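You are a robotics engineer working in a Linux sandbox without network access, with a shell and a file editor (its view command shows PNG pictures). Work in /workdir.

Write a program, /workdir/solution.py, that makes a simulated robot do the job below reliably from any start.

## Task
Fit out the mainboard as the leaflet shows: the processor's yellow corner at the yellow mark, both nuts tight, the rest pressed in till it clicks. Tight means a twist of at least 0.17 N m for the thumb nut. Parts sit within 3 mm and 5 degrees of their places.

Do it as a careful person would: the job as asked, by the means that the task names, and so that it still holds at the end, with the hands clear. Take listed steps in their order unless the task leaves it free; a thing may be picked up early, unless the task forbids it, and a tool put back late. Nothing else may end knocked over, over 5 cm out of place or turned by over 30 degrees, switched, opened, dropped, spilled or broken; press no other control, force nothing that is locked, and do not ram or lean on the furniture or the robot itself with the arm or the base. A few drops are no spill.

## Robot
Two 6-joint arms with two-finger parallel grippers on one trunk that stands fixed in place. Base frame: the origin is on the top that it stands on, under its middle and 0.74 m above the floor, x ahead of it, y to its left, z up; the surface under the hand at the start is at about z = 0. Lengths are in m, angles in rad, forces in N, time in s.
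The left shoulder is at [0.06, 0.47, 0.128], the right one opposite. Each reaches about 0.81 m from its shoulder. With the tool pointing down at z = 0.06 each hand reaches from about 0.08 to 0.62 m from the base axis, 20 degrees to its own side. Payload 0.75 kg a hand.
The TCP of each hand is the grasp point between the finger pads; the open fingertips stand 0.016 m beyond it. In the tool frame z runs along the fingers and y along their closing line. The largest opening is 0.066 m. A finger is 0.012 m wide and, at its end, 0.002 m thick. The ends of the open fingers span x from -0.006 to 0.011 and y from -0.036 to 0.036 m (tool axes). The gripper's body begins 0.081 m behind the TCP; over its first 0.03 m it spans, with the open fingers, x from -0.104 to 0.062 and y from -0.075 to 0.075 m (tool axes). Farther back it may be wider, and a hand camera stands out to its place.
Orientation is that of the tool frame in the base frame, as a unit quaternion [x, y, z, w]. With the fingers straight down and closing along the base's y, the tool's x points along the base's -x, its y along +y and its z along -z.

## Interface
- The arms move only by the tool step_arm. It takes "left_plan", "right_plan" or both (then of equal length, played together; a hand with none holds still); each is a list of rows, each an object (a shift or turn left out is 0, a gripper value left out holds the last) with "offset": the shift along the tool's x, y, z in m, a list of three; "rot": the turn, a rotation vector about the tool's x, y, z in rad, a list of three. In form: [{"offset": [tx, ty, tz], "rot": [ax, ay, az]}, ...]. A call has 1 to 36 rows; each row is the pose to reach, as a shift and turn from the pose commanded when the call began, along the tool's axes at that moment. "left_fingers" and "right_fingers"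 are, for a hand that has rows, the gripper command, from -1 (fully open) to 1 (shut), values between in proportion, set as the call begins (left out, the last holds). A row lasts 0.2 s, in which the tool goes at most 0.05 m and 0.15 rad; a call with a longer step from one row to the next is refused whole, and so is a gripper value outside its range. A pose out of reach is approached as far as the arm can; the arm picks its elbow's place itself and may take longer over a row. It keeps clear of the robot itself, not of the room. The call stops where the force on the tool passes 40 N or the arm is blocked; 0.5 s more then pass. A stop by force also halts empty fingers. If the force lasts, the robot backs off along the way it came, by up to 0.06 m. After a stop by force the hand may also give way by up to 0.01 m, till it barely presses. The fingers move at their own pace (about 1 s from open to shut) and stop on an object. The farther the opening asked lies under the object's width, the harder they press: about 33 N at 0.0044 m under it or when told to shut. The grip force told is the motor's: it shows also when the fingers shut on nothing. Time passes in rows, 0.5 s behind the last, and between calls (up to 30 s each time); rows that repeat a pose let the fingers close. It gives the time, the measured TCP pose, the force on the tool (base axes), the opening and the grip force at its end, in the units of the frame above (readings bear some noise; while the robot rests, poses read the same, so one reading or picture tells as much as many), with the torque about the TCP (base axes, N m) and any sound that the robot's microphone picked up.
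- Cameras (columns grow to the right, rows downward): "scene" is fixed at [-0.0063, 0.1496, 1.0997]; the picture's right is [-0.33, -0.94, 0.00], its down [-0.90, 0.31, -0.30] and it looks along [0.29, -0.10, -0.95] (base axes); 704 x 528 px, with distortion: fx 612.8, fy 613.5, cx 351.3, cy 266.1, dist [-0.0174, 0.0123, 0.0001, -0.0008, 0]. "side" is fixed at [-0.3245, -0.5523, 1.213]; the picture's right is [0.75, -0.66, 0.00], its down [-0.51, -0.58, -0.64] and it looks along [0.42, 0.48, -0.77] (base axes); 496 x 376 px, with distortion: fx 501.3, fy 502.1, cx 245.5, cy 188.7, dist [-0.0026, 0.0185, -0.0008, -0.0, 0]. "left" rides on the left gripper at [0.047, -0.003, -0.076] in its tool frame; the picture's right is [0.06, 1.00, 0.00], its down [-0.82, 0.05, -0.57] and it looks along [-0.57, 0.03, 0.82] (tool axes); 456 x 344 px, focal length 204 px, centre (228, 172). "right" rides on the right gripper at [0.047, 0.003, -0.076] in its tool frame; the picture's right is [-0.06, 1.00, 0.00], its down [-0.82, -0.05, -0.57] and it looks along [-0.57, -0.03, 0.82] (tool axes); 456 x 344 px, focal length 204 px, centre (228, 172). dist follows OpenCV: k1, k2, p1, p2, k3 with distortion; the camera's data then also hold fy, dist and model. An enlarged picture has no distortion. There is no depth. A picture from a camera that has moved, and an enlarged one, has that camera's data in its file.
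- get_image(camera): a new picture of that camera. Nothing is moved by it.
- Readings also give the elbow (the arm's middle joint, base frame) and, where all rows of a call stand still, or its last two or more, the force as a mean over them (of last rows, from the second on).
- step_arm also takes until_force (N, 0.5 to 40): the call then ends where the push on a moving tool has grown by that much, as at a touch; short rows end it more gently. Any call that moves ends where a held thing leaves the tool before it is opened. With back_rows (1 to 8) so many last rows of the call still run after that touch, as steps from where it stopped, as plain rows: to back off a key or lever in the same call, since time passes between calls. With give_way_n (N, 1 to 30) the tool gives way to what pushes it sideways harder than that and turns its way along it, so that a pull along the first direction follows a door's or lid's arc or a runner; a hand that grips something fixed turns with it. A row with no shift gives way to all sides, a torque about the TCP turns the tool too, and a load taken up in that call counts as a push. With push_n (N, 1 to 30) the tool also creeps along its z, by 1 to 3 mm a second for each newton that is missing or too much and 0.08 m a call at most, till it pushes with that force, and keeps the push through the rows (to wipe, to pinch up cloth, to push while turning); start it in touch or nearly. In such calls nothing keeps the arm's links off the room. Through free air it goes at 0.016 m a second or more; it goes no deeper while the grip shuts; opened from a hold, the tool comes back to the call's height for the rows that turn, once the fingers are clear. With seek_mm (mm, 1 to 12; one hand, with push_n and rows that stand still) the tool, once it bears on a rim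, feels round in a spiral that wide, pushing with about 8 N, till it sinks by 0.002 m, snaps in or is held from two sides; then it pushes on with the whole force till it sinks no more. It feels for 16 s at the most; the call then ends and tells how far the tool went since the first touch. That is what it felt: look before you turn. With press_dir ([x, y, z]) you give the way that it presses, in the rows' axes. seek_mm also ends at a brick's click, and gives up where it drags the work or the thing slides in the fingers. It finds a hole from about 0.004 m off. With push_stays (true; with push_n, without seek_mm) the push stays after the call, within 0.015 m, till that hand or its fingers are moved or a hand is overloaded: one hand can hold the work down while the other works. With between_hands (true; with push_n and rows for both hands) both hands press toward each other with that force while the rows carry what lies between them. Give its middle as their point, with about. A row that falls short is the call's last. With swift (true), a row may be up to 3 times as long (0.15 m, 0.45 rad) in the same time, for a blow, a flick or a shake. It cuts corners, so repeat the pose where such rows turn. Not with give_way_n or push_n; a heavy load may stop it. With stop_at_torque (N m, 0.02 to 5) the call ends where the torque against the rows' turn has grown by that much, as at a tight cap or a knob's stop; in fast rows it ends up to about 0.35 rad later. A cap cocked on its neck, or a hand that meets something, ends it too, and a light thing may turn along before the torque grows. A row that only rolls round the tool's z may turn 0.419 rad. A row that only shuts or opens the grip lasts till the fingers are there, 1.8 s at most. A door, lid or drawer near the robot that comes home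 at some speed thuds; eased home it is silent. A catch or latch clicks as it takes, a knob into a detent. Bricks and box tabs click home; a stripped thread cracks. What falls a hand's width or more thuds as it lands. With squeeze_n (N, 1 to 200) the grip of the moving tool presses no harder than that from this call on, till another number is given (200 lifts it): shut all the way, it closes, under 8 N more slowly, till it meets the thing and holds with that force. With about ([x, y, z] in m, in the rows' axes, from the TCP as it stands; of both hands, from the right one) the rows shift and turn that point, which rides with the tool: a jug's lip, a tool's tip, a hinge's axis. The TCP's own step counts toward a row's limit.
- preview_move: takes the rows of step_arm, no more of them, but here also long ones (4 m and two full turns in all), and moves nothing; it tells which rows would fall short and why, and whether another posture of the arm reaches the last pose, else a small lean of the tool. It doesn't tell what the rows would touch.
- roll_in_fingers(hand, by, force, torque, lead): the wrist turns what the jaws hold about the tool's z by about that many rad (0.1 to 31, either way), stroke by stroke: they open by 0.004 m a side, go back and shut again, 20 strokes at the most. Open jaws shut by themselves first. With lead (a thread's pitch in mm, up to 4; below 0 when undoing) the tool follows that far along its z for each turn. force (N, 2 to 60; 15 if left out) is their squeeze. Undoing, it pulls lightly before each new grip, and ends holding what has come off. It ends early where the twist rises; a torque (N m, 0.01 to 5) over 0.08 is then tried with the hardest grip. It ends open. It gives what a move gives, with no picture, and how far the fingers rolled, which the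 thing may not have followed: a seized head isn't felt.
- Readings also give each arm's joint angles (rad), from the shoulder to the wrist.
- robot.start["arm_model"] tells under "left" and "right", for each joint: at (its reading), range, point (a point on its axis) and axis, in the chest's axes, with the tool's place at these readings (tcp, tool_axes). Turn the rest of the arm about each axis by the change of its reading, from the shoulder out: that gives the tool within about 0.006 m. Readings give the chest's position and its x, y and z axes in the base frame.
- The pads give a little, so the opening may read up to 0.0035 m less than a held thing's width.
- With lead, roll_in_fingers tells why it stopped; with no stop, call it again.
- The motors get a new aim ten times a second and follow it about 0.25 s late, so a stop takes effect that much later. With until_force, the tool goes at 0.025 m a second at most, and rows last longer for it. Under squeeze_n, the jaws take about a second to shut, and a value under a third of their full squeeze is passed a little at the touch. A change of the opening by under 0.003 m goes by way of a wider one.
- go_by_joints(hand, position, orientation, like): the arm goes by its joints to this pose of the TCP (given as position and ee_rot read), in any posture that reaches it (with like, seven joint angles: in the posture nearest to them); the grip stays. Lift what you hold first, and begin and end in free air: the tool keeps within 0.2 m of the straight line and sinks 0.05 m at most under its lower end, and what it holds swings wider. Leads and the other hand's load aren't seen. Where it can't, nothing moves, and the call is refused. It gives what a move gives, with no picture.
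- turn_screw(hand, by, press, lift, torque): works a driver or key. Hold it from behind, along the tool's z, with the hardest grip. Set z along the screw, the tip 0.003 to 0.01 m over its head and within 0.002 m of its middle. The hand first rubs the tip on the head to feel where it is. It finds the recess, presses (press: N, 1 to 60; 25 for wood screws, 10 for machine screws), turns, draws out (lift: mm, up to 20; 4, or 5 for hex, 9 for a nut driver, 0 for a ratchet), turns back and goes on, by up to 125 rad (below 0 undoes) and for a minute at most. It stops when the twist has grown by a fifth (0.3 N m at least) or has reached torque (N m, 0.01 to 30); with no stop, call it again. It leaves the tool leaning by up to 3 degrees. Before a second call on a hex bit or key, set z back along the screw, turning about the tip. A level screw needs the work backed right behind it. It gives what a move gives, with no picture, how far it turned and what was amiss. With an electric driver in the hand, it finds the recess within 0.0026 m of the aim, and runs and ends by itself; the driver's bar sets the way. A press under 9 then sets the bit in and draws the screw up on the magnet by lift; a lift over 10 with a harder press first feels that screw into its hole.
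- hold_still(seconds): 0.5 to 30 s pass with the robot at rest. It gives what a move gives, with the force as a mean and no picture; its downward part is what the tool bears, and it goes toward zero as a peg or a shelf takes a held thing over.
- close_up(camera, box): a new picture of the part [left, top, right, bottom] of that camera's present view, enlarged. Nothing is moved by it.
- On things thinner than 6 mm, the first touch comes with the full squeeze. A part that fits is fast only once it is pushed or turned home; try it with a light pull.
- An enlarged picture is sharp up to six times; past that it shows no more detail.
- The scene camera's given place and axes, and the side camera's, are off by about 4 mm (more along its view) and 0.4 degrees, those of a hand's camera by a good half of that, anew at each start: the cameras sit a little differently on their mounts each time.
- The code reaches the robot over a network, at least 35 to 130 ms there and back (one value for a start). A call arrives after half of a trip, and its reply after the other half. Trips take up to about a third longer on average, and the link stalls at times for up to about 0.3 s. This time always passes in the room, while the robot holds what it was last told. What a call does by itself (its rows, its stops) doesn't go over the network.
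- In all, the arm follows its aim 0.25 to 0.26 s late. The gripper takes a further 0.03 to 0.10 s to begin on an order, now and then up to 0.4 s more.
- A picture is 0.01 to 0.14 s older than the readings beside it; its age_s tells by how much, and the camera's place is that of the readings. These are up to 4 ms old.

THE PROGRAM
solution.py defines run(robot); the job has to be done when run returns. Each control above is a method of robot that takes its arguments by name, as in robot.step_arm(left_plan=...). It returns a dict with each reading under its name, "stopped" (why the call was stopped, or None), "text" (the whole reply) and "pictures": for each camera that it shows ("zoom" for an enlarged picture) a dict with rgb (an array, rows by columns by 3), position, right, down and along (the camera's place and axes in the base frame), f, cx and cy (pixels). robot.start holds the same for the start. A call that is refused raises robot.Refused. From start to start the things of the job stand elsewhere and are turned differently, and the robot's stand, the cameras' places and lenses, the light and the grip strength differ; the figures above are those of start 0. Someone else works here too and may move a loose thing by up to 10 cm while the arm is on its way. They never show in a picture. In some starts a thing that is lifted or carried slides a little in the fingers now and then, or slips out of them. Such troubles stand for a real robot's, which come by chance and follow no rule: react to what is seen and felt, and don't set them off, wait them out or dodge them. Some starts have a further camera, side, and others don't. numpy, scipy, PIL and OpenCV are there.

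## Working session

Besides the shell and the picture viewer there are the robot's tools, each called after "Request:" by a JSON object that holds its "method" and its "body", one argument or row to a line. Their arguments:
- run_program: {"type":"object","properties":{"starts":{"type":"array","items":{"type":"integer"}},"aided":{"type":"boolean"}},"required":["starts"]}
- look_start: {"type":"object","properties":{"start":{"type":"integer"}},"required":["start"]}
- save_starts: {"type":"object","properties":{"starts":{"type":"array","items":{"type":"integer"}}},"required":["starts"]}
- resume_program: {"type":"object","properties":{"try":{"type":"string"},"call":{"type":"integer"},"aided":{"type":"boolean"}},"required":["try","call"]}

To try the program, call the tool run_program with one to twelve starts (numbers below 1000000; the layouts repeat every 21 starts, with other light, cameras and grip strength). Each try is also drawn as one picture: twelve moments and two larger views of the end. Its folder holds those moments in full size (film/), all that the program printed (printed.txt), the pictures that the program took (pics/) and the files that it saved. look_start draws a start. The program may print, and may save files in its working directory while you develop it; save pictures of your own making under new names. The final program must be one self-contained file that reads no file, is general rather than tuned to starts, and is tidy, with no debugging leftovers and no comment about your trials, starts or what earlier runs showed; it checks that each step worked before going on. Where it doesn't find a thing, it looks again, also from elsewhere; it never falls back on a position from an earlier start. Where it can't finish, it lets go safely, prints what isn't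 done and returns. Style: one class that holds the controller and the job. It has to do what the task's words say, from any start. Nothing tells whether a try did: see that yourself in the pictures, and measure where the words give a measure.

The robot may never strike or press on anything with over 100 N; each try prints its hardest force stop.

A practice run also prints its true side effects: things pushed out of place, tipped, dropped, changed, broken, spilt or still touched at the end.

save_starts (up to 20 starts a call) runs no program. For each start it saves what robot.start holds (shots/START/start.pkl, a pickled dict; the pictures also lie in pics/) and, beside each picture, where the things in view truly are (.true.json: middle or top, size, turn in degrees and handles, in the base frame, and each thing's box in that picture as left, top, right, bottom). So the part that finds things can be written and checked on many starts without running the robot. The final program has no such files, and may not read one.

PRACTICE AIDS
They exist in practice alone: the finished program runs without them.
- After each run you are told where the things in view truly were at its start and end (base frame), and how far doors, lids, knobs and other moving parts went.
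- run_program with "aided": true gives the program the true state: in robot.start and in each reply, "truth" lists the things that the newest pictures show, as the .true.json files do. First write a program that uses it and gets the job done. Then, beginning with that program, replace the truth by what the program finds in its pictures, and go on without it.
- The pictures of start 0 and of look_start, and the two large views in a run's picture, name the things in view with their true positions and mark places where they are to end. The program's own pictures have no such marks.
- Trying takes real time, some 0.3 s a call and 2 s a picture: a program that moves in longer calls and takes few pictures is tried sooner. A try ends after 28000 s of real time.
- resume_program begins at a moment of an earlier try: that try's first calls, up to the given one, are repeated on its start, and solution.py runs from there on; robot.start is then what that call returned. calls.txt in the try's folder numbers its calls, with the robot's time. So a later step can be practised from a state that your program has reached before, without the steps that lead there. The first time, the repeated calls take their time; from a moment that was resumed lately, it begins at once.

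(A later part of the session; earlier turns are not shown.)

```bash
cd /workdir; wc -l src/*.py; cat src/j_job.py
```

```text
   205 src/a_geometry.py
    98 src/b_models.py
   223 src/c_vision.py
   161 src/c_whole.py
   141 src/d_arm.py
   141 src/e_parts.py
   187 src/f_motion.py
   196 src/g_finding.py
   124 src/g_seeing.py
   380 src/h_handling.py
    86 src/i_nuts.py
   123 src/j_job.py
    49 src/x_dev.py
  2114 total

    # ------------------------------------------------------------ the whole job

    def install(self, part):
        """One try at bringing a part into its seat and making it fast there."""
        arm = self.left
        if self.overview is None:
            self.survey([])
        self.employ(arm)
        if part.shape is FAN and part.seat is None:
            self.face(arm, apply(self.cooler.pose, COOLER.middle), 0.17)
            miss = self.sight_seated(arm, self.cooler)[0]
            if self.cooler.has_entered(miss):
                top = self.cooler.seat @ flat_pose(*miss[:2], 36.5 * MM, miss[5])
                part.seats = [top @ T for T in yawed(np.eye(4), 1)[::6]]
        if part.seat is None:
            self.find(part)
            misses = [gap(inv(self.board.pose @ seat) @ part.pose, np.eye(4)) for seat in part.seats]
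            part.seat = next((seat for seat, miss in zip(part.seats, misses)
                              if part.has_entered(miss) and abs(miss[5]) < max(5, 1.3 * len(misses)) * DEG), None)
        else:
            self.face(arm, apply(part.pose, part.shape.middle), 0.17)
        if part.seat is None:
            self.put_in(arm, self.fetch(part))
        self.fasten(arm, part)

    def fasten(self, arm, part):
        """Checks by sight that a part has entered its seat, and presses or screws it home."""
        for presses in range(5):
            self.grip(arm, WIDEST)
            miss, seat = self.sight_seated(arm, part)
            if not part.has_entered(miss):
                self.face(arm, apply(part.pose, part.shape.middle), 0.17, 0.35)
                miss, seat = self.sight_seated(arm, part)
            if not part.has_entered(miss):
                part.seat, part.fast = None, False
                raise Trouble("it does not sit in its place")
            if part.shape is NUT and not part.fast:
                return self.screw_tight(arm, part, seat, miss[2])
            if not part.force or (miss[2] < 1.8 * MM or presses) and part.fast or presses >= 2 and miss[2] < 1.2 * MM:
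                part.fast = True
                return None
            self.press_home(arm, part, max(miss[2], 0))
        raise Trouble("it does not click")

    def recover(self):
        """Draws both hands back from where a step broke off, and puts down what they still hold."""
        for arm in self.arms:
            if arm.load and arm.opening < 2 * MM:
                arm.load.lose()
                arm.load = None
        for arm in sorted(self.arms, key=lambda arm: arm.load is not None):
            try:
                if arm.load:
                    self.follow(arm, arm.rising(arm.tool(), 0.12), 0.5)
                    self.employ(arm)
                    self.put_aside(arm)
                elif self.clearance(apply(arm.tool(), hand_skin(arm.opening, 15)), 0.03) < 0.03 or self.right.load:
                    self.withdraw(arm)
            except Trouble:
                self.log('recover', sys.exc_info()[1])
                continue

    def persist(self, part, undone):
        """Tries a part again and again; `undone` keeps, for each part not yet in, the reason why."""
        undone[part.name] = f"the {part.needs} is not in"
        for self.setbacks in range(0 if part.needs in undone else 8):
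            try:
                self.log('=====', part.name, self.setbacks)
                self.save(part)
                self.install(part)
                del undone[part.name]
                print(f"The {part.name} is in.")
                return
            except Trouble as trouble:
                undone[part.name] = str(trouble)
                print(f"Setback with the {part.name}: {trouble}.")
                self.log('TROUBLE', trouble)
                self.recover()

    def review(self, parts):
        """Looks over the board from several sides. Returns those of the parts that were not seen to sit well."""
        arm, centre = self.left, self.board.pose[:3, 3] + UP * 0.04
        for lean in (0.6, 0.3, 0.6):
            if parts:
                self.face(arm, centre, 0.24, lean)
                board = self.need_board(arm, [self.look(arm)])
                misses = [self.sight_seated(arm, part, board)[0] for part in parts]
                parts = [part for part, miss in zip(parts, misses)
                         if not (part.fast and part.has_entered(miss) and miss[2] < 2 * MM)]
        return parts

    def fit_out(self, undone):
        """Does the steps in the leaflet's order, checks the result, and comes back to what is left."""
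        self.survey(self.parts)
        self.employ(self.right)
        cards = sorted(self.parts[8:10], key=lambda card: 1 if card.pose is None else card.pose[1, 3])
        for _ in range(3):
            for part in self.parts[:8] + cards + self.parts[10:]:
                if part.name in undone:
                    self.persist(part, undone)
            self.log('REVIEW')
            for part in self.review([part for part in self.parts[2:] if part.name not in undone]):
                self.persist(part, undone)
            if not undone:
                break

    def work(self):
        undone = {part.name: "the work broke off before it" for part in self.parts}
        try:
            self.fit_out(undone)
        except Trouble as trouble:
            print(f"The work broke off: {trouble}.")
            self.recover()
        for arm in self.arms:
            try:
                self.park(arm)
            except Trouble as trouble:
                print(f"The {arm.hand} hand is not parked: {trouble}.")
        for name, why in undone.items():
            print(f"Not done: the {name} ({why}).")
        if not undone:
            print("The mainboard is fitted out.")
```

```bash
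cd /workdir; cat src/h_handling.py
```

```text
    # ------------------------------------------------------------ taking hold

    def strain(self, arm, T):
        """How awkward it is to bring the tool down to T; infinite where the arm cannot."""
        angles = arm.solve(T)
        room = np.minimum(arm.room(angles), arm.room(arm.solve(shifted(T, UP * 0.05))))
        lowest = T[..., 2, 3] + (T[..., 2, :3] @ np.vstack([HAND_BODY.corners, fingers(0).corners]).T).min(-1)
        cost = abs(angles[..., 3]) + abs(angles[..., 5]) / 4 + 0.1 / (abs(room) + 0.05)
        return np.where((room > 0.04) & (lowest > -5 * MM), cost, np.inf)

    def elbow_room(self, part, T, width):
        """The opening that keeps the fingers best clear of the part and all else at T, and by how much."""
        openings = np.minimum(width + np.array([16, 12, 8, 5]) * MM, WIDEST)
        skins = [apply(T, hand_skin(opening, 5)) for opening in openings]
        gaps = np.array([(openings - width) / 2, [self.distance(skin, 8 * MM, part) for skin in skins],
                         [3 * skin[:, 2].min() + 4 * MM for skin in skins]])
        best = np.exp(-gaps / (1.5 * MM)).sum(0).argmin()
        return openings[best], gaps[:2, best].min()

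    def choose_grasp(self, arm, part, grasps, goals):
        """The best (grasp, goal) for taking the part from where it is to one of the goals, or None.

        After a setback, chance has a say in the choice.
        """
        strains = self.strain(arm, part.pose @ np.array([grasp.tool for grasp in grasps]))
        grasps = [grasp._replace(cost=grasp.cost + strain + self.random.rand() * min(self.setbacks, 3))
                  for grasp, strain in zip(grasps, strains) if strain < np.inf]
        grasps = [grasp._replace(cost=grasp.cost + self.crowding(arm, part, part.pose, grasp))
                  for grasp in sorted(grasps, key=lambda grasp: grasp.cost)[:120]
                  if arm.room(arm.solve(part.stand_off(grasp, 0.035))) > 0.02]
        if not (grasps and len(goals)):
            return None
        tools = np.array([grasp.tool for grasp in grasps])
        costs = np.array([[grasp.cost for grasp in grasps] + self.strain(arm, goal @ tools) for goal in goals])
        best, choice = np.inf, None
        for g, k in zip(*np.unravel_index(np.argsort(costs, None)[:200], costs.shape)):
            if costs[g, k] >= best:
                break
            cost = costs[g, k] + self.crowding(arm, part, goals[g], grasps[k])
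            if cost < best:
                best, choice = cost, (grasps[k], goals[g])
        return choice

    def crowding(self, arm, part, T, grasp):
        """A cost for the want of room round the hand when it holds the part at T."""
        opening, clear = self.elbow_room(part, T @ grasp.tool, grasp.width)
        clear = self.distance(apply(T @ grasp.tool, hand_skin(grasp.width, 5)), clear, part)
        lowest = apply(T @ grasp.tool, hand_skin(opening, 5))[:, 2].min()
        if min(clear, lowest) < -(2.5 + 0.7 * self.setbacks) * MM or arm.fouls_base(arm.solve(T @ grasp.tool), opening):
            return np.inf
        return max(0, 4.5 - clear / MM) ** 2 / 4 + max(0, 3 - lowest / MM) ** 2 / 6

    def take(self, arm, part, grasp, rise=0.4, lean=0.1):
        """Shuts the fingers on the part, guided by sight; its height (mm) and tilt (degrees) are in so much doubt."""
        opening = self.elbow_room(part, part.pose @ grasp.tool, grasp.width)[0]
        self.log('TAKE', arm.hand, part.name, 'tip', apply(grasp.tool, TIP) * 1e3, 'z', grasp.tool[:3, 2], 'cost %.1f open %.0f clear %.1f low %.1f' % (grasp.cost, opening / MM, self.elbow_room(part, part.pose @ grasp.tool, grasp.width)[1] / MM, apply(part.pose @ grasp.tool, hand_skin(opening, 5))[:, 2].min() / MM))
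        self.travel(arm, part.stand_off(grasp, 0.035), WIDEST)
        self.sight_part(arm, part, spread(6, 6, rise, lean))
        self.line(arm, part.stand_off(grasp, 6 * MM), opening=opening)
        self.sight_part(arm, part, spread(2, 2, rise, lean))
        self.settle(arm, part.stand_off(grasp, 6 * MM), max((opening - grasp.width) / 5, MM))
        goal, part.upset, part.misses = part.pose @ grasp.tool, True, part.misses + 1
        if self.line(arm, goal, 0.4) or norm(gap(goal, arm.tool())[:3]) > 7 * MM and norm(arm.force) > 10:
            raise Trouble("something is in the fingers' way")
        self.settle(arm, goal, 1.0 * MM, 2)
        self.log('at grasp', mmdeg(gap(part.pose @ grasp.tool, arm.tool())), arm.force)
        self.grip(arm, 0)
        self.log('gripped', arm.opening, arm.squeeze, 'width', grasp.width)
        if not 0.85 * grasp.width - 3.5 * MM < arm.opening < grasp.width + 9 * MM:
            raise Trouble("the fingers did not get hold of it")
        arm.load, arm.grasp, part.misses = part, inv(arm.tool()) @ part.pose, 0

    def pick(self, arm, part, grasp):
        hemmed_in = self.elbow_room(part, part.pose @ grasp.tool, grasp.width)[1] < 0.5 * MM or part.misses >= 2
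        if part.upset and hemmed_in and self.shove(part):
            raise Trouble("there is no room for the fingers round it")
        self.take(arm, part, grasp, *((1, 1.5) if part.upset else (3, 3) if abs(part.pose[2, 2]) < 0.9 else ()))
        if part.shape is PROCESSOR and self.rest.pose is None and 8 * MM < part.pose[2, 3] < 18 * MM:
            self.rest.pose = part.pose
        self.line(arm, shifted(arm.tool(), UP * 0.05), 0.5)
        self.check_hold(arm)

    def check_hold(self, arm):
        if arm.opening < 2 * MM:
            raise Trouble("it has slipped out of the fingers")

    def let_go(self, arm, way=UP * 0.045):
        part = arm.load
        part.pose = arm.tool() @ arm.grasp
        self.ease(arm)
        self.grip(arm, self.elbow_room(part, arm.tool(), arm.opening + 1 * MM)[0])
        arm.load = None
        self.line(arm, shifted(arm.tool(), way), 0.6)

    def fetch(self, part):
        """Gets the part into the left hand, fit for putting it in. Returns the seat that suits the grasp."""
        goals = [self.board.pose @ seat for seat in part.seats]
        for _ in range(4):
            choice = self.choose_grasp(self.left, part, part.grasps, goals)
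            if choice:
                self.pick(self.left, part, choice[0])
                return inv(self.board.pose) @ choice[1]
            if self.hand_over(part, goals):
                return part.seats[0]
            if not (self.lay_anew(part) or self.shove(part)):
                break
            self.find(part)
        raise Trouble("there is no way to take it")

    def hand_over(self, part, goals):
        """Takes a flat part by one end with the right hand and gives it to the left, if that can be done."""
        left, right = self.left, self.right
        ends = [grasp._replace(cost=grasp.cost + 1.2 * (abs(grasp.tool[0, 2]) < 0.05)) for grasp in part.spare
                if abs(apply(grasp.tool, TIP)[0]) > 0.03 and grasp.tool[0, 2] * grasp.tool[0, 3] < 0.003]
        meetings = [pose((0.27, 0, 0.12), turn(-X * np.pi / 4) @ turn(UP * np.pi * (part.pose[2, 1] > 0)))]
        if part.shape is MEMORY and part.pose[2, 2] > 0.9:
            near = np.sign((right.shoulder - part.pose[:3, 3]) @ part.pose[:3, 0])
            ends = [grasp for grasp in pinch((50 * near, 0, 22), Y, 6.7, sorted((30 * near, 42 * near)))
                    if grasp.tool[2, 0] > 0]
            meetings = [flat_pose(0.27, 0.02, 0.08, -near * yaw * DEG) for yaw in (45, 70, 95)]
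        choice = ends and self.choose_grasp(right, part, ends, meetings)
        if not choice:
            return False
        self.employ(right)
        self.pick(right, part, choice[0])
        self.travel(right, choice[1] @ inv(right.grasp))
        for last in (False, False, True):
            try:
                self.take_over(part, goals)
                break
            except Trouble:
                self.log('take over failed', sys.exc_info()[1])
                if last:
                    raise
                self.withdraw(left)
        self.grip(right, WIDEST)
        self.line(right, right.tool() @ pose((0, 0, -0.06)), 0.6)
        self.park(right)
        self.check_hold(left)
        return True

    def take_over(self, part, goals):
        """Shuts the left hand on the part that the right hand holds out."""
        left, right = self.left, self.right
        self.check_hold(right)
        self.sight_load(right, self.look(right, apply(right.tool() @ right.grasp, part.around())))
        giver = Thing(Shape(fingers(right.opening, 1).solids + HAND_BODY.solids), right.tool())
        part.pose, right.load = right.tool() @ right.grasp, None
        self.fixtures.append(giver)
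        try:
            choice = self.choose_grasp(left, part, part.grasps, goals)
            if not choice:
                raise Trouble("the left hand cannot take it over")
            self.take(left, part, choice[0], 5, 1.5)
        finally:
            self.fixtures.remove(giver)
            right.load = None if left.load else part

    def withdraw(self, arm):
        """Opens the empty fingers a little and draws them back."""
        self.grip(arm, min(max(arm.opening, 10 * MM) + 8 * MM, WIDEST), squeeze_n=200)
        self.line(arm, arm.tool() @ pose(-UP * 0.06), 0.5)

    def free_places(self, part, faces, shared):
        """Poses in which the part would rest on one of these faces, with room round it; if asked, for both hands."""
        spots = np.array(list(itertools.product(np.arange(0.11, 0.45, 0.02), np.arange(-0.1, 0.5, 0.02), [0])))
        for arm in self.arms[:1 + shared]:
            spots = spots[abs(norm(spots - arm.shoulder * (1, 1, 0)) - 0.38) < 0.185]
        rooms = [self.distance(spot[None] + UP * 5 * MM, 0.08, part) - 0.05 * norm(spot - (0.25, 0.2, 0))
                 for spot in spots]
        places = [shifted(T, spot) for spot in spots[np.argsort(rooms)[-12:]]
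                  for face in faces for T in yawed(face, 1)[::3]]
        return [T for T in places if self.distance(apply(T, part.skin) * (1, 1, 0.3), 0.012, part) >= 0.012]

    def lay(self, arm, goal):
        """Sets the load down on the table."""
        self.travel(arm, shifted(goal, UP * 0.03) @ inv(arm.grasp))
        self.line(arm, goal @ inv(arm.grasp), 0.3, wrench=np.zeros(6))
        self.let_go(arm)

    def lay_anew(self, part):
        """Moves a flat part to between the arms, or turns any other towards upright, if that can be done."""
        by_top = np.array([grasp.tool for grasp in part.spare + part.grasps if grasp.tool[2, 2] < -0.65])
        for faces in part.stages:
            for arm in self.arms:
                goals = self.free_places(part, faces, part.flat or arm is self.right)
                goals = [T for T in goals if part.flat or self.strain(self.left, T @ by_top).min() < 1.5]
                choice = self.choose_grasp(arm, part, part.spare, goals)
                if choice:
                    self.employ(arm)
                    self.pick(arm, part, choice[0])
                    self.lay(arm, choice[1])
                    self.employ(self.left)
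                    return True
        return False

    def shoves(self, part):
        """Yields (worth, arm, tool, opening, shift) for each way to push a part along to where it has more room."""
        skin, middle = apply(part.pose, part.skin), apply(part.pose, part.shape.middle)
        tip = max(skin[:, 2].min() + 2 * MM, middle[2] - 4 * MM)
        for across, way, _ in np.swapaxes(turn(UP * np.arange(24)[:, None] * np.pi / 12), 1, 2):
            rooms = np.array([self.distance(skin + way * k / 100 + UP * 2 * MM, 0.03, part) for k in range(12)])
            rooms = rooms[np.cumprod(rooms > np.clip(rooms[0] - MM, -3.5 * MM, MM)) > 0]
            if not len(rooms) or rooms.max() < rooms[0] + 5 * MM:
                continue
            opening = np.clip(0.4 * np.ptp(skin @ across), 4 * MM, 0.04)
            back = ((middle - skin) @ way)[abs((skin - middle) @ across) < opening / 2 + 8 * MM].max()
            start, shift = np.r_[(middle - way * (back + 0.01))[:2], tip], way * (rooms.argmax() / 100 + 5 * MM)
            for arm, side, lean in itertools.product(self.arms, SIDES, (0, 0.3, -0.15)):
                R = turn(across * lean) @ np.array([way * side, across * side, -UP]).T
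                path = shifted(pose(start - R @ TIP, R), np.linspace(0 * shift, shift, 6))
                clear = min(self.distance(apply(T, hand_skin(opening, 5)), 5 * MM, part) for T in path)
                if clear > 0 and not any(arm.fouls_base(angles, opening) for angles in arm.solve(path)):
                    worth = (rooms.max() + 4 * clear) / MM - 60 * norm(shift) - 3 * self.strain(arm, path).max()
                    yield worth, arm, path[0], opening, shift

    def shove(self, part):
        """Pushes a part that is hemmed in to where it has more room. Returns whether that can be done."""
        worth, *best = max(self.shoves(part), key=lambda shove: shove[0], default=[-np.inf])
        if worth == -np.inf:
            return False
        arm, start, opening, shift = best
        self.log('SHOVE', arm.hand, part.name, '%.0f' % worth, shift * 1e3, opening)
        self.employ(arm)
        self.travel(arm, shifted(start, UP * 0.045), opening)
        self.settle(arm, shifted(start, UP * 0.045))
        self.line(arm, start, 0.3)
        self.line(arm, shifted(start, shift), 0.2)
        self.line(arm, shifted(arm.tool(), UP * 0.05 - shift / norm(shift) * 0.01), 0.5)
        part.pose, part.upset, part.misses = shifted(part.pose, shift * (1 - 5 * MM / norm(shift))), True, 0
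        self.employ(self.left)
        return True

    def put_aside(self, arm):
        """Sets the load down at a free place, on the face that leaves the hand most nearly upright."""
        part = arm.load
        part.pose = arm.tool() @ arm.grasp
        for face in sorted(part.faces, key=lambda face: (face @ inv(arm.grasp))[2, 2])[:2]:
            goals = self.free_places(part, [face], False)
            goals = [T for T in goals if self.strain(arm, T @ inv(arm.grasp)) < np.inf]
            costs = [self.strain(arm, T @ inv(arm.grasp))
                     + self.crowding(arm, part, T, Grasp(inv(arm.grasp), arm.opening, 0)) for T in goals]
            for best in np.argsort(costs)[:min(4, np.isfinite(costs).sum())]:
                with contextlib.suppress(Trouble):
                    return self.lay(arm, goals[best]) if arm.load else None
        below = self.clearance(np.vstack([apply(part.pose, part.skin), apply(arm.tool(), hand_skin(WIDEST, 15))]), 0.3)
        self.line(arm, shifted(arm.tool(), -UP * below), 0.3)
        self.let_go(arm)

    # ------------------------------------------------------------ putting in

    def line_up(self, arm, seat):
        """Brings the load just over its seat, by sight. Returns the seat's pose as the arm sees it."""
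        part = arm.load
        self.travel(arm, shifted(self.board.pose @ seat, UP * (part.rim + 0.03)) @ inv(arm.grasp))
        for _ in range(2):
            self.check_hold(arm)
            near = apply(arm.tool() @ arm.grasp, part.around())
            views = [self.look(arm), self.look(arm, np.vstack([near, apply(self.board.pose @ seat, part.around())]))]
            self.sight_load(arm, views[1])
            place = self.need_board(arm, views) @ seat
            hand = apply(place @ inv(arm.grasp), hand_skin(arm.opening, 5))
            if self.clearance(hand, 0) < -(3.5 + 0.7 * self.setbacks) * MM:
                raise Trouble("it has turned so far in the fingers that the hand has no room")
            goal = shifted(place, UP * (part.rim + 5 * MM)) @ inv(arm.grasp)
            if self.line(arm, goal, 0.5) not in (None, OUT_OF_REACH):
                raise Trouble("the hand was stopped over the board")
            self.settle(arm, goal)
        return place

    def offset(self, arm, seat):
        """Where the load is, in the axes of its seat."""
        return (inv(seat) @ arm.tool() @ arm.grasp)[:3, 3]

    def touch_down(self, arm, seat):
        """Sets the load lightly on its seat, again and again till it lands true. Returns whether it did."""
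        part, lead, clicks = arm.load, np.zeros(3), self.clicks
        for _ in range(6):
            over, under = (shifted(seat, lead + UP * (part.rim + z * MM)) @ inv(arm.grasp) for z in (4, -2.5))
            if lead.any():
                self.line(arm, shifted(arm.tool(), UP * max(over[2, 3] - arm.tool()[2, 3], 3 * MM)), 0.4)
            if norm(gap(over, arm.tool())[:2]) > 0.7 * MM:
                self.line(arm, over, 0.4)
            self.line(arm, under, 0.12, wrench=np.zeros(6))
            miss = self.offset(arm, seat)
            self.log('touch', where(self, arm, seat), arm.force)
            if self.clicks > clicks or abs(miss[:2]).max() < (0.9 if miss[2] > part.rim - 1.8 * MM else 1.6) * MM:
                return True
            if miss[2] > part.rim + 3 * MM:
                break
            lead[:2] = np.clip(lead[:2] - 0.4 * (seat[:3, :3] @ miss)[:2], -2.5 * MM, 2.5 * MM)
        return False

    def lower(self, arm, seat):
        """Lets the load down from where it has touched, as far as it goes under a light push. Returns its height."""
        height = self.offset(arm, seat)[2]
        for _ in range(8):
            here = arm.tool() @ arm.grasp
            goal = pose(here[:3, 3] - UP * np.clip(height + 2 * MM, 2 * MM, 7 * MM), seat[:3, :3]) @ inv(arm.grasp)
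            self.line(arm, goal, 0.12, wrench=np.zeros(6))
            if self.offset(arm, seat)[2] > height - 1.5 * MM:
                self.push(arm, goal, 3, np.eye(3)[:2] * 1.5)
            before, height = height, self.offset(arm, seat)[2]
            if height > before - 1.5 * MM:
                break
        self.log('  lower', where(self, arm, seat), arm.force)
        self.ease(arm)
        return height

    def press_in(self, arm, seat):
        """Presses the load in from where it has touched down, till it clicks. Returns whether it has entered."""
        part, clicks = arm.load, self.clicks
        size = (part.shape.high - part.shape.low)[:2]
        sway = seat[:3, :2].T * np.maximum(size / size.max(), 0.4)[:, None] * np.clip(size.max() / 0.025, 1.5, 4)
        arm.jolted, first = True, self.offset(arm, seat)[2]
        for force in np.arange(5, min(part.force, max(0.85 * arm.squeeze, 18)), 6):
            here = arm.tool() @ arm.grasp
            stopped = self.push(arm, pose(here[:3, 3] - UP * MM, seat[:3, :3]) @ inv(arm.grasp), force,
                                sway * min(1, force / 10))
            miss = self.offset(arm, seat)
            self.log('  bear', force, where(self, arm, seat), arm.force)
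            if self.clicks > clicks or stopped or miss[2] < -2 * MM or abs(miss[:2]).max() > 3 * MM:
                break
        self.ease(arm)
        if self.clicks > clicks:
            return True
        sunk = miss[2] < max(0.6 * part.rim, 2.5 * MM, min(first, part.rim + MM) - 1.5 * MM)
        if not sunk or abs(miss[:2]).max() > 2.5 * MM:
            return False
        return part.shape is not STICK or self.stands_straight(arm, seat)

    def stands_straight(self, arm, seat):
        """Whether the load is seen upright over its seat; one that swivels in the fingers also lets the hand sink."""
        self.sight_load(arm, self.look(arm, apply(arm.tool() @ arm.grasp, arm.load.around())))
        miss = gap(inv(seat) @ arm.tool() @ arm.grasp, np.eye(4))
        self.log('UNCLICKED', mmdeg(miss))
        return norm(miss[:2]) < 4.5 * MM and norm(miss[3:5]) < 10 * DEG

    def press_home(self, arm, part, height):
        """Presses on the top of a part that stands this high with both fingertips, which also levels it."""
        thumbs = min(part.thumbs, key=lambda way: way.cost + self.strain(arm, part.pose @ way.tool))
        self.travel(arm, shifted(part.pose @ thumbs.tool, UP * 0.03), thumbs.width)
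        goal, clicks = self.need_board(arm, [self.look(arm)]) @ part.seat @ thumbs.tool, self.clicks
        self.line(arm, shifted(goal, UP * (height + 5 * MM)), 0.5)
        self.settle(arm, shifted(goal, UP * (height + 5 * MM)))
        self.line(arm, shifted(goal, UP * (height - MM)), 0.12, wrench=np.zeros(6))
        start = arm.tool()
        for force in part.force * np.array([0.25, 0.5, 0.75, 1, 1]):
            under = pose(np.r_[start[:2, 3], arm.tool()[2, 3] - MM], goal[:3, :3])
            stopped = self.push(arm, under, force, np.zeros((2, 3)))
            self.log('  thumbs', force, mmdeg(gap(arm.tool(), goal)), arm.force)
            if self.clicks > clicks or stopped or norm(gap(arm.tool(), start)[:2]) > 4 * MM:
                break
        self.ease(arm)
        self.line(arm, shifted(arm.tool(), UP * 0.045), 0.6)
        part.fast = part.fast or self.clicks > clicks

    def put_in(self, arm, seat):
        """Brings the load into its seat and lets go. After a miss it aims at the likeliest spot not yet tried."""
        part, clicks = arm.load, self.clicks
        arm.jolted = arm.jolted or part.flat
        spots = np.array(list(itertools.product(np.arange(-2, 2.1, 0.25), repeat=2))) * MM
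        odds = np.exp(-0.5 * norm(spots / (1.1 * MM, 0.8 * MM)) ** 2)
        for _ in range(8):
            place = self.line_up(arm, seat)
            if self.touch_down(arm, place @ flat_pose(*spots[odds.argmax()])):
                if part.force:
                    entered = self.clicks > clicks or self.press_in(arm, place)
                else:
                    entered = part.rim < 5 * MM or self.lower(arm, place) < 0.55 * part.rim
                if entered:
                    self.let_go(arm)
                    part.seat, part.pose, part.fast = seat, self.board.pose @ seat, self.clicks > clicks
                    return
            miss = self.offset(arm, place)
            odds *= 1 - 0.55 * np.exp(-(norm(spots - miss[:2]) / MM) ** 2)
            self.log('RETRY', spots[odds.argmax()] / MM)
            self.line(arm, shifted(arm.tool(), UP * (part.rim + 0.015 - miss[2])), 0.3)
        raise Trouble("it does not go in")
```

```bash
cd /workdir; cat src/e_parts.py; grep -n -i "click\|sound" src/f_motion.py src/d_arm.py; cat src/x_dev.py; cat tools/build.py
```

```text
# ---------------------------------------------------------------- things and the ways to hold them

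TIP = np.array([1.75, 0, 16]) * MM
WIDEST = 66 * MM
SURE = 0.13

Grasp = collections.namedtuple("Grasp", "tool width cost")


class Thing:
    def __init__(self, shape, T=None):
        self.shape, self.pose = shape, T


class Part(Thing):
    """A part of the kit. Its seat on the board is x, y, z (mm) and yaw (degrees); it fits in `turns` equal turns.

    `rim` is the height over the seat at which a part rests that has missed it, and `force` is what makes it click.
    `grasps` serve to put it in, `spare` ones to move it about, and `thumbs` to press on its top.
    `slots` are its places in the foam holder, and `needs` names the part that has to be in before it.
    It is laid out on one of its `rests` and may end up on one of its `falls`; to get a better grasp it is set
    down on a face of its first stage, or failing that of the next.
    """

    def __init__(self, name, shape, seat, turns, grasps, spare, rim, force=0, thumbs=(), slots=(), needs=None):
        super().__init__(shape)
        self.name, self.needs, self.rim, self.force = name, needs, rim * MM, force
        self.grasps, self.spare, self.thumbs = grasps, spare, thumbs
        self.seats = [flat_pose(*np.array(seat[:3]) * MM, (seat[3] + 360 * k / turns) * DEG) for k in range(turns)]
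        self.slots = [flat_pose(0, 0, 0, a) @ flat_pose(*np.array(slot[:3]) * MM, slot[3] * DEG + b)
                      for slot in slots for a in (0, np.pi) for b in (0, np.pi)[:3 - turns]]
        self.flat = bool(slots) and shape is not STICK
        self.faces = [shape.resting(down) for down in (-UP, Y, -Y, X, -X, UP)]
        self.falls = [self.faces[k] for k in (0, 5, 1, 3, 2, 4)[:2 + max(4 // turns, 1)]]
        self.rests, self.stages = self.faces[:1], [self.faces[:1], self.faces[3:5]]
        if slots:
            self.rests, self.stages = self.faces[1:3], [self.faces[1:3] if self.flat else self.faces[1:5]]
        elif shape is not COOLER:
            self.stages[1] = self.faces[1:5]
        if shape is PROCESSOR:
            self.rests = [pose(-REST.low * UP)]
        if shape in (NETWORK_CARD, SOUND_CARD):
            self.rests = [shape.resting(side * Y + lean * UP) for side in SIDES for lean in (-0.4, 0, 0.4)]
        if shape is NUT:
            self.falls.append(shape.resting(Y - 0.93 * UP))
        self.skin = shape.skin(8)
        self.seat, self.merit, self.fast, self.upset, self.misses = None, 0, False, False, 0

    def lies(self, faces):
        """The poses about the origin in which it lies on one of these faces."""
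        return [T for face in faces for T in yawed(face, len(self.seats) if abs(face[2, 2]) > 0.9 else 1)]

    def lose(self):
        self.pose, self.merit = None, 0

    def around(self, margin=12 * MM):
        return np.array(list(itertools.product(*zip(self.shape.low - margin, self.shape.high + margin))))

    def stand_off(self, grasp, distance):
        """The tool's pose on its way down to a grasp, with the fingertips still this far over the part's top."""
        out = self.pose[2, :3] - grasp.tool[:3, 1] * (self.pose[2, :3] @ grasp.tool[:3, 1])
        out /= norm(out) + 1e-9
        top = ((self.shape.corners - apply(grasp.tool, TIP)) @ out).max()
        return self.pose @ shifted(grasp.tool, out * (top + distance))

    def has_entered(self, miss):
        """Whether it has found its way in, if it is by this step off its seat."""
        if self.shape is PROCESSOR:
            return abs(miss[:2]).max() < 1.1 * MM and miss[2] + self.shape.high[0] * abs(miss[3:5]).sum() < 1.9 * MM
        highest = 3.5 * MM if self.shape is COOLER else 0.6 * self.rim + 2.5 * MM
        return norm(miss[:2]) < 2.7 * MM and miss[2] < highest and norm(miss[3:5]) < 10 * DEG

    def look_alikes(self):
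        """The steps about its middle that leave its outline much the same."""
        size = self.shape.high - self.shape.low
        quarters = 4 // len(self.seats) if abs(size[0] - size[1]) < MM else 2 // len(self.seats)
        turns = [turn(UP * k * 2 * np.pi / len(self.seats) / quarters) for k in range(1, quarters)]
        if abs(self.pose[2, 2]) < 0.7:
            turns += [turn(X * np.pi), turn(Y * np.pi)]
        return [pose(self.shape.middle - R @ self.shape.middle, R) for R in [np.eye(3)] + turns]


def pinch(place, axis, width, leans=(0, 0), out=UP):
    """The ways to put the fingertips at this place (mm) of a part, coming from `out` and leaning about the axis."""
    grasps = []
    for angle in np.arange(leans[0], leans[1] + 1, 6) * DEG:
        along = turn(axis * angle) @ -out
        for closing in (axis, -axis):
            R = np.array([np.cross(closing, along), closing, along]).T
            cost = min(abs(angle) / 0.3, 3) + norm(np.array(place[:2])) / 20
            grasps.append(Grasp(pose(np.array(place) * MM - R @ TIP, R), width * MM, cost))
    return grasps


def all_round(height, width, ways, lean=0):
    axes = [turn(UP * np.pi * k / ways) @ X for k in range(ways)]
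    return [grasp for axis in axes for grasp in pinch((0, 0, height), axis, width, (-lean, lean))]


def flatways(places, depth, height):
    """The ways to take a flat part across its height when it lies on either face; deep ones are better."""
    return [grasp._replace(cost=grasp.cost + 1.3 * (depth - deep))
            for x in places for side in SIDES for deep in {depth, 1.6}
            for grasp in pinch((x, -deep * side, height / 2), UP, height, (-30, 30), side * Y)]


def kit():
    """The parts in the order of the leaflet."""
    nut = dict(turns=12, grasps=all_round(10.5, 24, 6, 12), spare=all_round(10.5, 24, 6, 180), rim=17.5, needs="cooler")
    memory = dict(turns=1, grasps=[grasp for x in range(-30, 31, 15) for grasp in pinch((x, 0, 20), Y, 6.7, (-42, 42))],
                  spare=flatways((-44, -22, 0, 22, 44), 1.6, 36), rim=6.2, force=32,
                  thumbs=pinch((0, 0, 36), X, 66, (-6, 6)), slots=[(-30, 30, 10, 90), (10, 30, 10, 90)])
    card = dict(turns=1, grasps=[grasp for x in (0, 12, -12) for grasp in pinch((x, 0, 27), Y, 8, (-42, 42))],
                spare=flatways((-32, -16, 0, 16, 32), 5, 50), rim=6.2, force=34,
                thumbs=pinch((0, 0, 50), X, 66, (-6, 6)), slots=[(0, -60, 10, 0), (0, -100, 10, 0)])
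    sink = ([grasp for y in (0, -7, 7) for grasp in pinch((0, y, 11.5), X, 27.9, (-42, 42))]
            + [grasp for x in (-9, 9) for grasp in pinch((x, 0, 11.5), Y, 27.9, (-12, 12))])
    stick = pinch((0, 0, 30), Y, 7.2, (-42, 42)) + pinch((0, 0, 30), X, 17, (-54, 54))
    return [
        Part("processor", PROCESSOR, (-22, 22, 23, 0), 1, pinch((0, 0, 2.8), Y, 30, (-6, 6)),
             all_round(2.8, 30, 2, 12), 2.7),
        Part("cooler", COOLER, (-22, 22, 29, 0), 2, all_round(22, 52, 2, 30),
             pinch((0, 0, 22), X, 52, (-180, 180)) + pinch((0, 0, 22), Y, 52, (-84, 84)), 19.5, needs="processor"),
        Part("first nut", NUT, (-22, 65, 34, 0), **nut),
        Part("second nut", NUT, (-22, -21, 34, 0), **nut),
        Part("beeper", BEEPER, (21, -30, 22.5, 0), 12, all_round(4, 13.6, 6, 18), all_round(6, 13.6, 6, 180), 4.7, 18,
             all_round(13, 4, 6)),
        Part("fan", FAN, (-22, 22, 65.5, 0), 4, all_round(4, 49.8, 2, 18), all_round(7, 49.8, 2, 180), 6, 26,
             all_round(15, 46, 2), needs="cooler"),
        Part("first memory module", MEMORY, (45, 18, 20.7, 90), **memory),
        Part("second memory module", MEMORY, (75, 18, 20.7, 90), **memory),
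        Part("network card", NETWORK_CARD, (-36, -48, 20.7, 0), **card),
        Part("sound card", SOUND_CARD, (-36, -76, 20.7, 0), **card),
        Part("heat sink", SINK, (37, -69, 20.2, 0), 2, sink, all_round(8, 27.9, 2, 180), 1.6, 22,
             pinch((0, 0, 17), Y, 16)),
        Part("boot stick", STICK, (73, -68, 22.5, 0), 2, stick,
             pinch((0, 0, 30), X, 17, (-180, 180)) + pinch((0, 0, 30), Y, 7.2, (-180, 180)), 10.5, 30,
             pinch((0, 0, 47), X, 9, (-6, 6)), [(46, 30, 5, 0)]),
    ]
src/f_motion.py:24:        self.clicks, self.setbacks, self.random = 0, 0, np.random.RandomState(0)
src/f_motion.py:29:        """Uses one of the robot's controls and takes in its readings and sounds."""
src/f_motion.py:37:        sounds = " ".join(line for line in reply["text"].splitlines() if "heard" in line)
src/f_motion.py:38:        self.clicks += "snap" in sounds or "click" in sounds
src/f_motion.py:39:        if "pop" in sounds:
import sys, pickle, time, os, traceback
np.set_printoptions(precision=2,suppress=True,linewidth=220)
class Dev(Job):
    def __init__(s,robot):
        super().__init__(robot); s.f=open('log.txt','w'); s.notes=[]; s.n=0; s.t=robot.start['time']; s.calls=[]; s.truth={}; s.t0=time.time()
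    def log(s,*a): print('[%d %.1f]'%(s.n,s.t),*a,*(['real %.0f'%(time.time()-s.t0)] if a[0]=='=====' else []),file=s.f,flush=True)
    def call(s,control,**k):
        s.n+=1; r=super().call(control,**k); s.t=r.get('time',s.t)
        for t in r.get('truth') or []: s.truth.setdefault(t['name'],[]).append((s.n,t))
        if control=='close_up':
            if 'heard' in r['text']: s.log('IMAGE heard',r['text'][-200:])
            return r
        s.calls.append((s.n,control,{a:b for a,b in k.items() if 'plan' not in a},s.left.aim.copy(),s.left.angles.copy(),s.left.force,r['text']))
        extra=[l for l in r['text'].splitlines() if not l.startswith(('left_','right_','time','chest','truth','left joints allow','right joints allow','stops so far'))]
        if extra or r['stopped']: s.log('  reply',control,r['stopped'],'|',' '.join(extra)[:400])
        return r
    def note(s,what,arm,views,fit,others):
        s.notes.append(dict(n=s.n,what=what,hand=arm and arm.hand,views=[(cv2.imencode('.jpg',np.clip(v.rgb,0,255).astype(np.uint8),[1,97,cv2.IMWRITE_JPEG_SAMPLING_FACTOR,0x111111])[1],v.f,v.centre,v.pose.copy()) for v in views],pose=fit.pose,score=fit.score,
            others=[([k for k,v in globals().items() if v is sh] or [sh.solids],T) for sh,T in list(others)+views[0].blinds],tool=arm and arm.tool(),angles=arm and arm.angles,opening=arm and arm.opening))
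        s.log('fit',len(s.notes)-1,what,'score %.2f count %d'%(fit.score,fit.count))
    def keep(s,part,what,view,others,found):
        m,T=max(found,key=lambda f:f[0]); F=type('F',(),dict(pose=T,score=m,count=0)); s.note(what+' '+part.name,s.left,[view],F,others); s.notes[-1]['guess']=part.pose
        s.log('  ',what,' '.join('%.2f'%f[0] for f in found),'mid',apply(T,part.shape.middle)*1e3,'tilt %.0f'%(np.arccos(np.clip(T[2,2],-1,1))/DEG))
    def save(s,part):
        if "MOCK" in globals(): return
        arms={a.hand:dict({k:v for k,v in a.__dict__.items() if k not in('lens','load')},load=a.load and a.load.name) for a in s.arms}
        parts=[{k:getattr(p,k) for k in('pose','seat','seats','merit','fast','upset')} for p in s.parts]
        pickle.dump(dict(arms=arms,parts=parts,n=s.n,things=[t.pose for t in(s.board,s.holder,s.rest)],leaflets=[t.pose for t in s.leaflets],clutter=s.clutter.astype(np.float16)),open('%s%d.pkl'%(part.name.replace(' ','_'),s.setbacks),'wb'))
        s.dump()
    def dump(s):
        if "MOCK" not in globals(): pickle.dump(dict(notes=s.notes,calls=s.calls,truth=s.truth),open('log.pkl','wb'))
def mmdeg(g): return g/np.r_[[MM]*3,[DEG]*3]
def where(s,a,seat): return mmdeg(gap(inv(seat)@a.tool()@a.grasp,np.eye(4)))
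def revive(robot,run,name):
    class F:
        start=pickle.load(open(f'/workdir/runs/{run}/start.pkl','rb'))
        def __getattr__(_,n): return getattr(robot,n)
    s=Dev(F()); S=pickle.load(open(f'/workdir/runs/{run}/{name}.pkl','rb'))
    for a in s.arms: a.__dict__.update(S['arms'][a.hand]); a.load=a.load and [p for p in s.parts if p.name==a.load][0]
    for p,d in zip(s.parts,S['parts']): p.__dict__.update(d)
    s.board.pose,s.holder.pose,s.rest.pose=S['things']; s.leaflets=[Thing(LEAFLET,T) for T in S['leaflets']]; s.clutter=S['clutter'].astype(float); s.n=S['n']; s.overview=1; return s
def run(robot):
    if 'RESUME' in globals(): s=revive(robot,*RESUME)
    else:
        if "MOCK" not in globals(): pickle.dump(dict(robot.start),open('start.pkl','wb'))
        s=Dev(robot)
    try: experiment(s) if 'experiment' in globals() else s.work()
    except Exception: s.log(traceback.format_exc()); print("CRASH")
    s.log('END real %.0f cpu %.0f'%(time.time()-s.t0,time.process_time())); s.dump()
"""build.py [dev file ...]: concatenates src/[a-w]_*.py (+ dev files) into solution.py; with no file: the final program"""
import glob, re, sys
def source(): return ''.join(open(f).read() for f in sorted(glob.glob('/workdir/src/[a-w]_*.py')))
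def final():
    lines=[l for l in source().splitlines(True) if not re.match(r'\s*self\.(log|note|keep|save)\(',l)]
    return '"""Fits out a mainboard as its leaflet shows.\n\nThings are found by fitting models of their edges and colours to the pictures. The errors of each arm are learnt from\nsightings of the board, so that every part can be picked up, lined up, put in and checked by the hand\'s camera.\n"""\n'+''.join(lines)+'\n\ndef run(robot):\n    Job(robot).work()\n'
if __name__=='__main__':
    text=source()+''.join('\n'+open(f).read() for f in sys.argv[1:]) if sys.argv[1:] else final()
    compile(text,'solution.py','exec'); open('/workdir/solution.py','w').write(text); print(len(text.splitlines()),'lines')
```

```bash
cd /workdir; for s in 126 128 130 120; do echo == $s; tail -48 runs/045_start$s/calls.txt | awk '{printf "%s:%s:%s ", $1,$2,substr($4,1,5)}'; echo; done; grep -n "" src/f_motion.py | sed -n 20,70p; grep -n -B2 -A6 "stick" /dev/null runs/04[0-2]_start*/log.txt 2>/dev/null | grep -i "heard" | head
```

```text
== 126
730:1188.4:step_ 731:1189.8:step_ 732:1190.8:step_ 733:1191.9:step_ 734:1193.5:step_ 735:1195.3:step_ 736:1203.2:step_ 737:1204.2:step_ 738:1204.3:close 739:1204.4:close 740:1206.4:step_ 741:1207.4:step_ 742:1208.4:step_ 743:1208.5:close 744:1208.6:close 745:1210.3:step_ 746:1211.3:step_ 747:1212.3:step_ 748:1213.3:step_ 749:1214.5:step_ 750:1216.7:step_ 751:1219.2:step_ 752:1221.4:step_ 753:1222.4:step_ 754:1223.4:step_ 755:1224.8:step_ 756:1226.6:step_ 757:1228.8:step_ 758:1228.9:close 759:1229.0:close 760:1233.3:step_ 761:1233.4:close 762:1234.0:close 763:1234.1:close 764:1234.2:close 765:1234.4:close 766:1234.7:close 767:1234.9:close 768:1235.1:close 769:1235.4:close 770:1235.6:close 771:1235.9:close 772:1238.6:step_ 773:1238.7:close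 774:1239.2:close 775:1239.4:close 776:1244.2:step_ 777:1245.1:go_by 
== 128
841:1342.9:close 842:1349.6:step_ 843:1349.7:close 844:1351.0:step_ 845:1351.1:close 846:1352.1:step_ 847:1353.4:step_ 848:1354.3:step_ 849:1355.9:step_ 850:1357.6:step_ 851:1361.5:step_ 852:1361.5:close 853:1361.6:close 854:1363.6:step_ 855:1364.5:step_ 856:1365.5:step_ 857:1366.4:step_ 858:1366.4:close 859:1366.5:close 860:1367.7:step_ 861:1368.6:step_ 862:1369.6:step_ 863:1370.5:step_ 864:1371.7:step_ 865:1373.8:step_ 866:1375.9:step_ 867:1378.1:step_ 868:1379.2:step_ 869:1380.2:step_ 870:1381.5:step_ 871:1383.5:step_ 872:1385.6:step_ 873:1385.7:close 874:1385.7:close 875:1389.8:step_ 876:1389.8:close 877:1390.0:close 878:1390.1:close 879:1390.2:close 880:1390.3:close 881:1390.4:close 882:1390.6:close 883:1390.7:close 884:1390.9:close 885:1391.0:close 886:1391.2:close 887:1396.2:step_ 888:1396.9:go_by 
== 130
677:1077.0:close 678:1079.0:step_ 679:1079.1:close 680:1080.1:step_ 681:1081.1:step_ 682:1082.4:step_ 683:1083.4:step_ 684:1084.4:step_ 685:1086.0:step_ 686:1087.7:step_ 687:1091.6:step_ 688:1091.6:close 689:1091.7:close 690:1093.8:step_ 691:1095.0:step_ 692:1096.0:step_ 693:1097.0:step_ 694:1097.0:close 695:1097.1:close 696:1098.4:step_ 697:1099.3:step_ 698:1100.3:step_ 699:1101.3:step_ 700:1102.5:step_ 701:1104.7:step_ 702:1106.8:step_ 703:1109.0:step_ 704:1110.0:step_ 705:1111.0:step_ 706:1112.3:step_ 707:1114.1:step_ 708:1116.3:step_ 709:1116.4:close 710:1116.4:close 711:1120.5:step_ 712:1120.5:close 713:1120.7:close 714:1120.8:close 715:1120.9:close 716:1121.1:close 717:1121.3:close 718:1121.5:close 719:1121.7:close 720:1121.9:close 721:1122.1:close 722:1122.4:close 723:1126.8:step_ 724:1127.6:go_by 
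== 120
696:1181.8:step_ 697:1181.9:close 698:1183.4:step_ 699:1184.4:step_ 700:1185.4:step_ 701:1186.9:step_ 702:1188.9:step_ 703:1194.4:step_ 704:1194.5:close 705:1194.5:close 706:1197.4:step_ 707:1198.4:step_ 708:1199.4:step_ 709:1199.5:close 710:1199.6:close 711:1201.4:step_ 712:1202.4:step_ 713:1203.4:step_ 714:1204.4:step_ 715:1205.6:step_ 716:1207.8:step_ 717:1210.1:step_ 718:1212.3:step_ 719:1214.7:step_ 720:1215.9:step_ 721:1216.9:step_ 722:1218.3:step_ 723:1220.2:step_ 724:1222.4:step_ 725:1222.5:close 726:1222.6:close 727:1226.4:step_ 728:1226.5:close 729:1226.7:close 730:1226.9:close 731:1227.0:close 732:1227.1:close 733:1227.3:close 734:1227.6:close 735:1227.7:close 736:1227.9:close 737:1228.0:close 738:1228.3:close 739:1232.4:step_ 740:1232.5:close 741:1233.1:close 742:1237.5:step_ 743:1238.3:go_by 
20:        self.cooler = self.parts[1]
21:        self.fixtures = [Thing(POLE, np.eye(4))] + [Thing(ARM_BASE, flat_pose(*arm.shoulder[:2])) for arm in self.arms]
22:        self.leaflets, self.overview, self.first_sight, self.laid_out = [], None, None, []
23:        self.clutter = np.ones(Chart.grid(Chart.CELL).shape[:2])
24:        self.clicks, self.setbacks, self.random = 0, 0, np.random.RandomState(0)
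25:
26:    # ------------------------------------------------------------ moving
27:
28:    def call(self, control, **arguments):
29:        """Uses one of the robot's controls and takes in its readings and sounds."""
30:        try:
31:            reply = getattr(self.robot, control)(**arguments)
32:        except self.robot.Refused as refusal:
33:            raise Trouble(f"the robot refused a call ({refusal})") from None
34:        for arm in self.arms:
35:            if arm.hand + "_position" in reply:
36:                arm.read(reply)
37:        sounds = " ".join(line for line in reply["text"].splitlines() if "heard" in line)
38:        self.clicks += "snap" in sounds or "click" in sounds
39:        if "pop" in sounds:
40:            for part in self.parts:
41:                part.fast = part.fast and not part.force
42:        return reply
43:
44:    def send(self, arm, aims, opening=None, **options):
45:        """One call that commands these angles, row by row."""
46:        steps = gap(inv(arm.forward(arm.aim)) @ arm.forward(np.array(aims)), np.eye(4))
47:        options[arm.hand + "_plan"] = [{"offset": list(step[:3]), "rot": list(step[3:])} for step in steps]
48:        if opening is not None:
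49:            options[arm.hand + "_fingers"] = float(np.clip(1 - 2 * opening / WIDEST, -1, 1))
50:        reply = self.call("step_arm", **options)
51:        arm.aim = aims[-1]
52:        return reply
53:
54:    def play(self, arm, aims, **options):
55:        """Commands any number of rows. Returns why the arm stopped short, if it did."""
56:        aims = list(np.linspace(arm.aim, aims[0], 2 + int(abs(aims[0] - arm.aim).max() / 0.025))[1:-1]) + list(aims)
57:        for first in range(0, len(aims), 36):
58:            reply = self.send(arm, aims[first:first + 36], **options)
59:            stopped = reply["stopped"] or (OUT_OF_REACH in reply["text"] and OUT_OF_REACH)
60:            if stopped:
61:                arm.aim = arm.angles
62:                return stopped
63:        return None
64:
65:    def follow(self, arm, path, pace=1.0, rest=1, wrench=None, **options):
66:        """Runs through a list of angles, in free air or pushing with a wrench. Returns why it stopped short, if so."""
67:        path = np.vstack([arm.angles, path])
68:        steps = gap(arm.forward(path[1:]), arm.forward(path[:-1]))
69:        length = np.r_[0, np.cumsum(np.maximum(norm(steps[:, :3]) / 0.034, norm(steps[:, 3:]) / 0.11) + 1e-6)]
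70:        marks = np.linspace(0, length[-1], 2 + int(length[-1] / pace))
runs/040_start11/log.txt-88-[147 316.0]   reply step_arm None | heard: thud
runs/040_start5/log.txt-89-[138 275.2]   reply step_arm None | heard: thud
runs/041_start43/log.txt-341-[750 1171.5]   reply step_arm None | heard: snap
runs/042_start54/log.txt-470-[984 1514.4]   reply step_arm None | heard: snap
runs/042_start56/log.txt-359-[760 1222.8]   reply step_arm None | heard: snap
runs/042_start59/log.txt-362-[747 1234.5]   reply step_arm None | heard: snap
```

```bash
cd /workdir; cat /tmp/sheet.py; for s in 119 122 128; do echo == $s; ls runs/045_start$s/pics | grep png | sed 's/_zoom//; s/.png//' | tr '\n' ' ' | cut -c1-3000; echo; done
```

```text
import sys, cv2, numpy as np, glob, os
run=sys.argv[1]; ids=sys.argv[2:]; W=int(os.environ.get('W',400)); C=int(os.environ.get('C',4))
if len(ids)==1 and '-' in ids[0]:
    a,b=map(int,ids[0].split('-')); ids=sorted(int(os.path.basename(f).split('_')[0]) for f in glob.glob(f'/workdir/runs/{run}/pics/*.png')); ids=[i for i in ids if a<=i<=b]
ims=[]
for i in ids:
    f=glob.glob(f'/workdir/runs/{run}/pics/{int(i):03d}_*.png')[0]; im=cv2.resize(cv2.imread(f),(W,W*3//4),interpolation=cv2.INTER_AREA); cv2.putText(im,str(i),(4,18),0,.6,(0,255,255),2); ims.append(im)
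while len(ims)%C: ims.append(0*ims[0])
cv2.imwrite('/tmp/a.png',np.vstack([np.hstack(ims[k:k+C]) for k in range(0,len(ims),C)]))
== 119
000_left 000_right 000_scene 000_side 006 007 008 009 010 013 014 017 018 021 022 025 026 029 030 032 033 039 040 044 045 048 049 052 053 056 057 059 060 063 065 068 074 075 080 081 095 096 098 101 103 106 108 112 113 114 115 116 119 121 123 132 133 139 140 159 160 162 165 167 174 175 180 181 197 198 294 296 298 308 309 314 315 330 331 419 421 423 428 429 434 435 448 449 451 452 454 456 458 465 466 471 472 488 489 491 494 496 503 504 509 510 523 524 527 539 540 542 544 546 557 558 559 560 561 563 565 568 570 577 578 583 584 597 598 600 612 613 615 620 622 628 631 633 644 645 649 650 666 667 669 680 681 683 685 687 698 700 704 706 713 717 719 729 730 734 735 749 750 752 766 767 769 771 773 778 779 783 784 795 796 798 801 803 812 813 818 819 832 833 835 836 837 838 839 840 841 842 843 845 846 

== 122
000_left 000_right 000_scene 000_side 007 008 009 010 011 012 013 014 015 016 019 020 023 024 027 028 031 032 035 036 038 039 046 047 051 052 055 056 059 060 063 064 066 067 070 074 076 082 083 089 090 099 100 102 105 107 114 115 120 121 140 141 143 146 148 156 157 160 161 175 176 282 285 287 292 293 295 296 315 316 412 414 417 422 423 427 428 440 441 444 445 447 449 451 456 457 461 462 473 474 476 479 481 489 490 494 495 510 511 513 514 516 519 521 523 533 534 539 540 556 557 559 571 572 574 577 579 588 589 594 595 612 613 615 624 625 627 629 631 636 637 643 644 657 658 660 666 669 675 677 679 690 691 695 696 709 710 712 722 723 725 727 729 737 738 743 744 754 755 757 760 762 769 770 774 775 789 790 792 793 794 795 796 797 798 799 800 801 802 804 805 806 

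== 128
000_left 000_right 000_scene 000_side 006 007 008 009 010 011 012 013 014 015 019 020 021 022 023 024 025 026 027 028 031 032 035 036 038 039 042 043 046 047 049 050 053 054 055 056 057 058 059 061 062 063 069 070 073 074 077 078 080 081 084 085 087 088 094 097 099 105 106 111 112 120 121 124 126 128 136 137 143 144 162 163 166 168 170 176 177 182 183 207 208 310 312 315 322 323 328 329 346 347 452 454 456 461 462 468 469 479 480 482 483 485 487 489 495 496 501 502 515 516 518 522 524 531 532 537 538 551 552 555 568 569 571 574 576 584 585 588 589 602 603 605 617 618 620 624 626 631 635 637 649 650 655 656 675 676 678 679 681 683 685 688 689 690 691 692 693 694 695 696 697 700 702 707 709 719 722 725 736 737 742 743 764 765 768 778 779 781 785 787 797 800 803 815 816 821 822 843 844 847 859 860 862 864 866 874 875 880 881 890 891 894 896 898 905 906 911 912 926 927 929 930 931 932 933 934 935 936 937 938 939 
```

```bash
cd /workdir; W=330 C=5 python3 /tmp/sheet.py 045_start119 542 544 546 557 558 559 560 561 563 565 568 570 577 583 584 597 598 600 612 613; cp /tmp/a.png /tmp/b.png;  W=330 C=5 python3 /tmp/sheet.py 045_start128 649 650 655 656 675 676 678 679 681 683 685 700 702 707 709 719 725 737 743 765
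```

```text
(no output)
```

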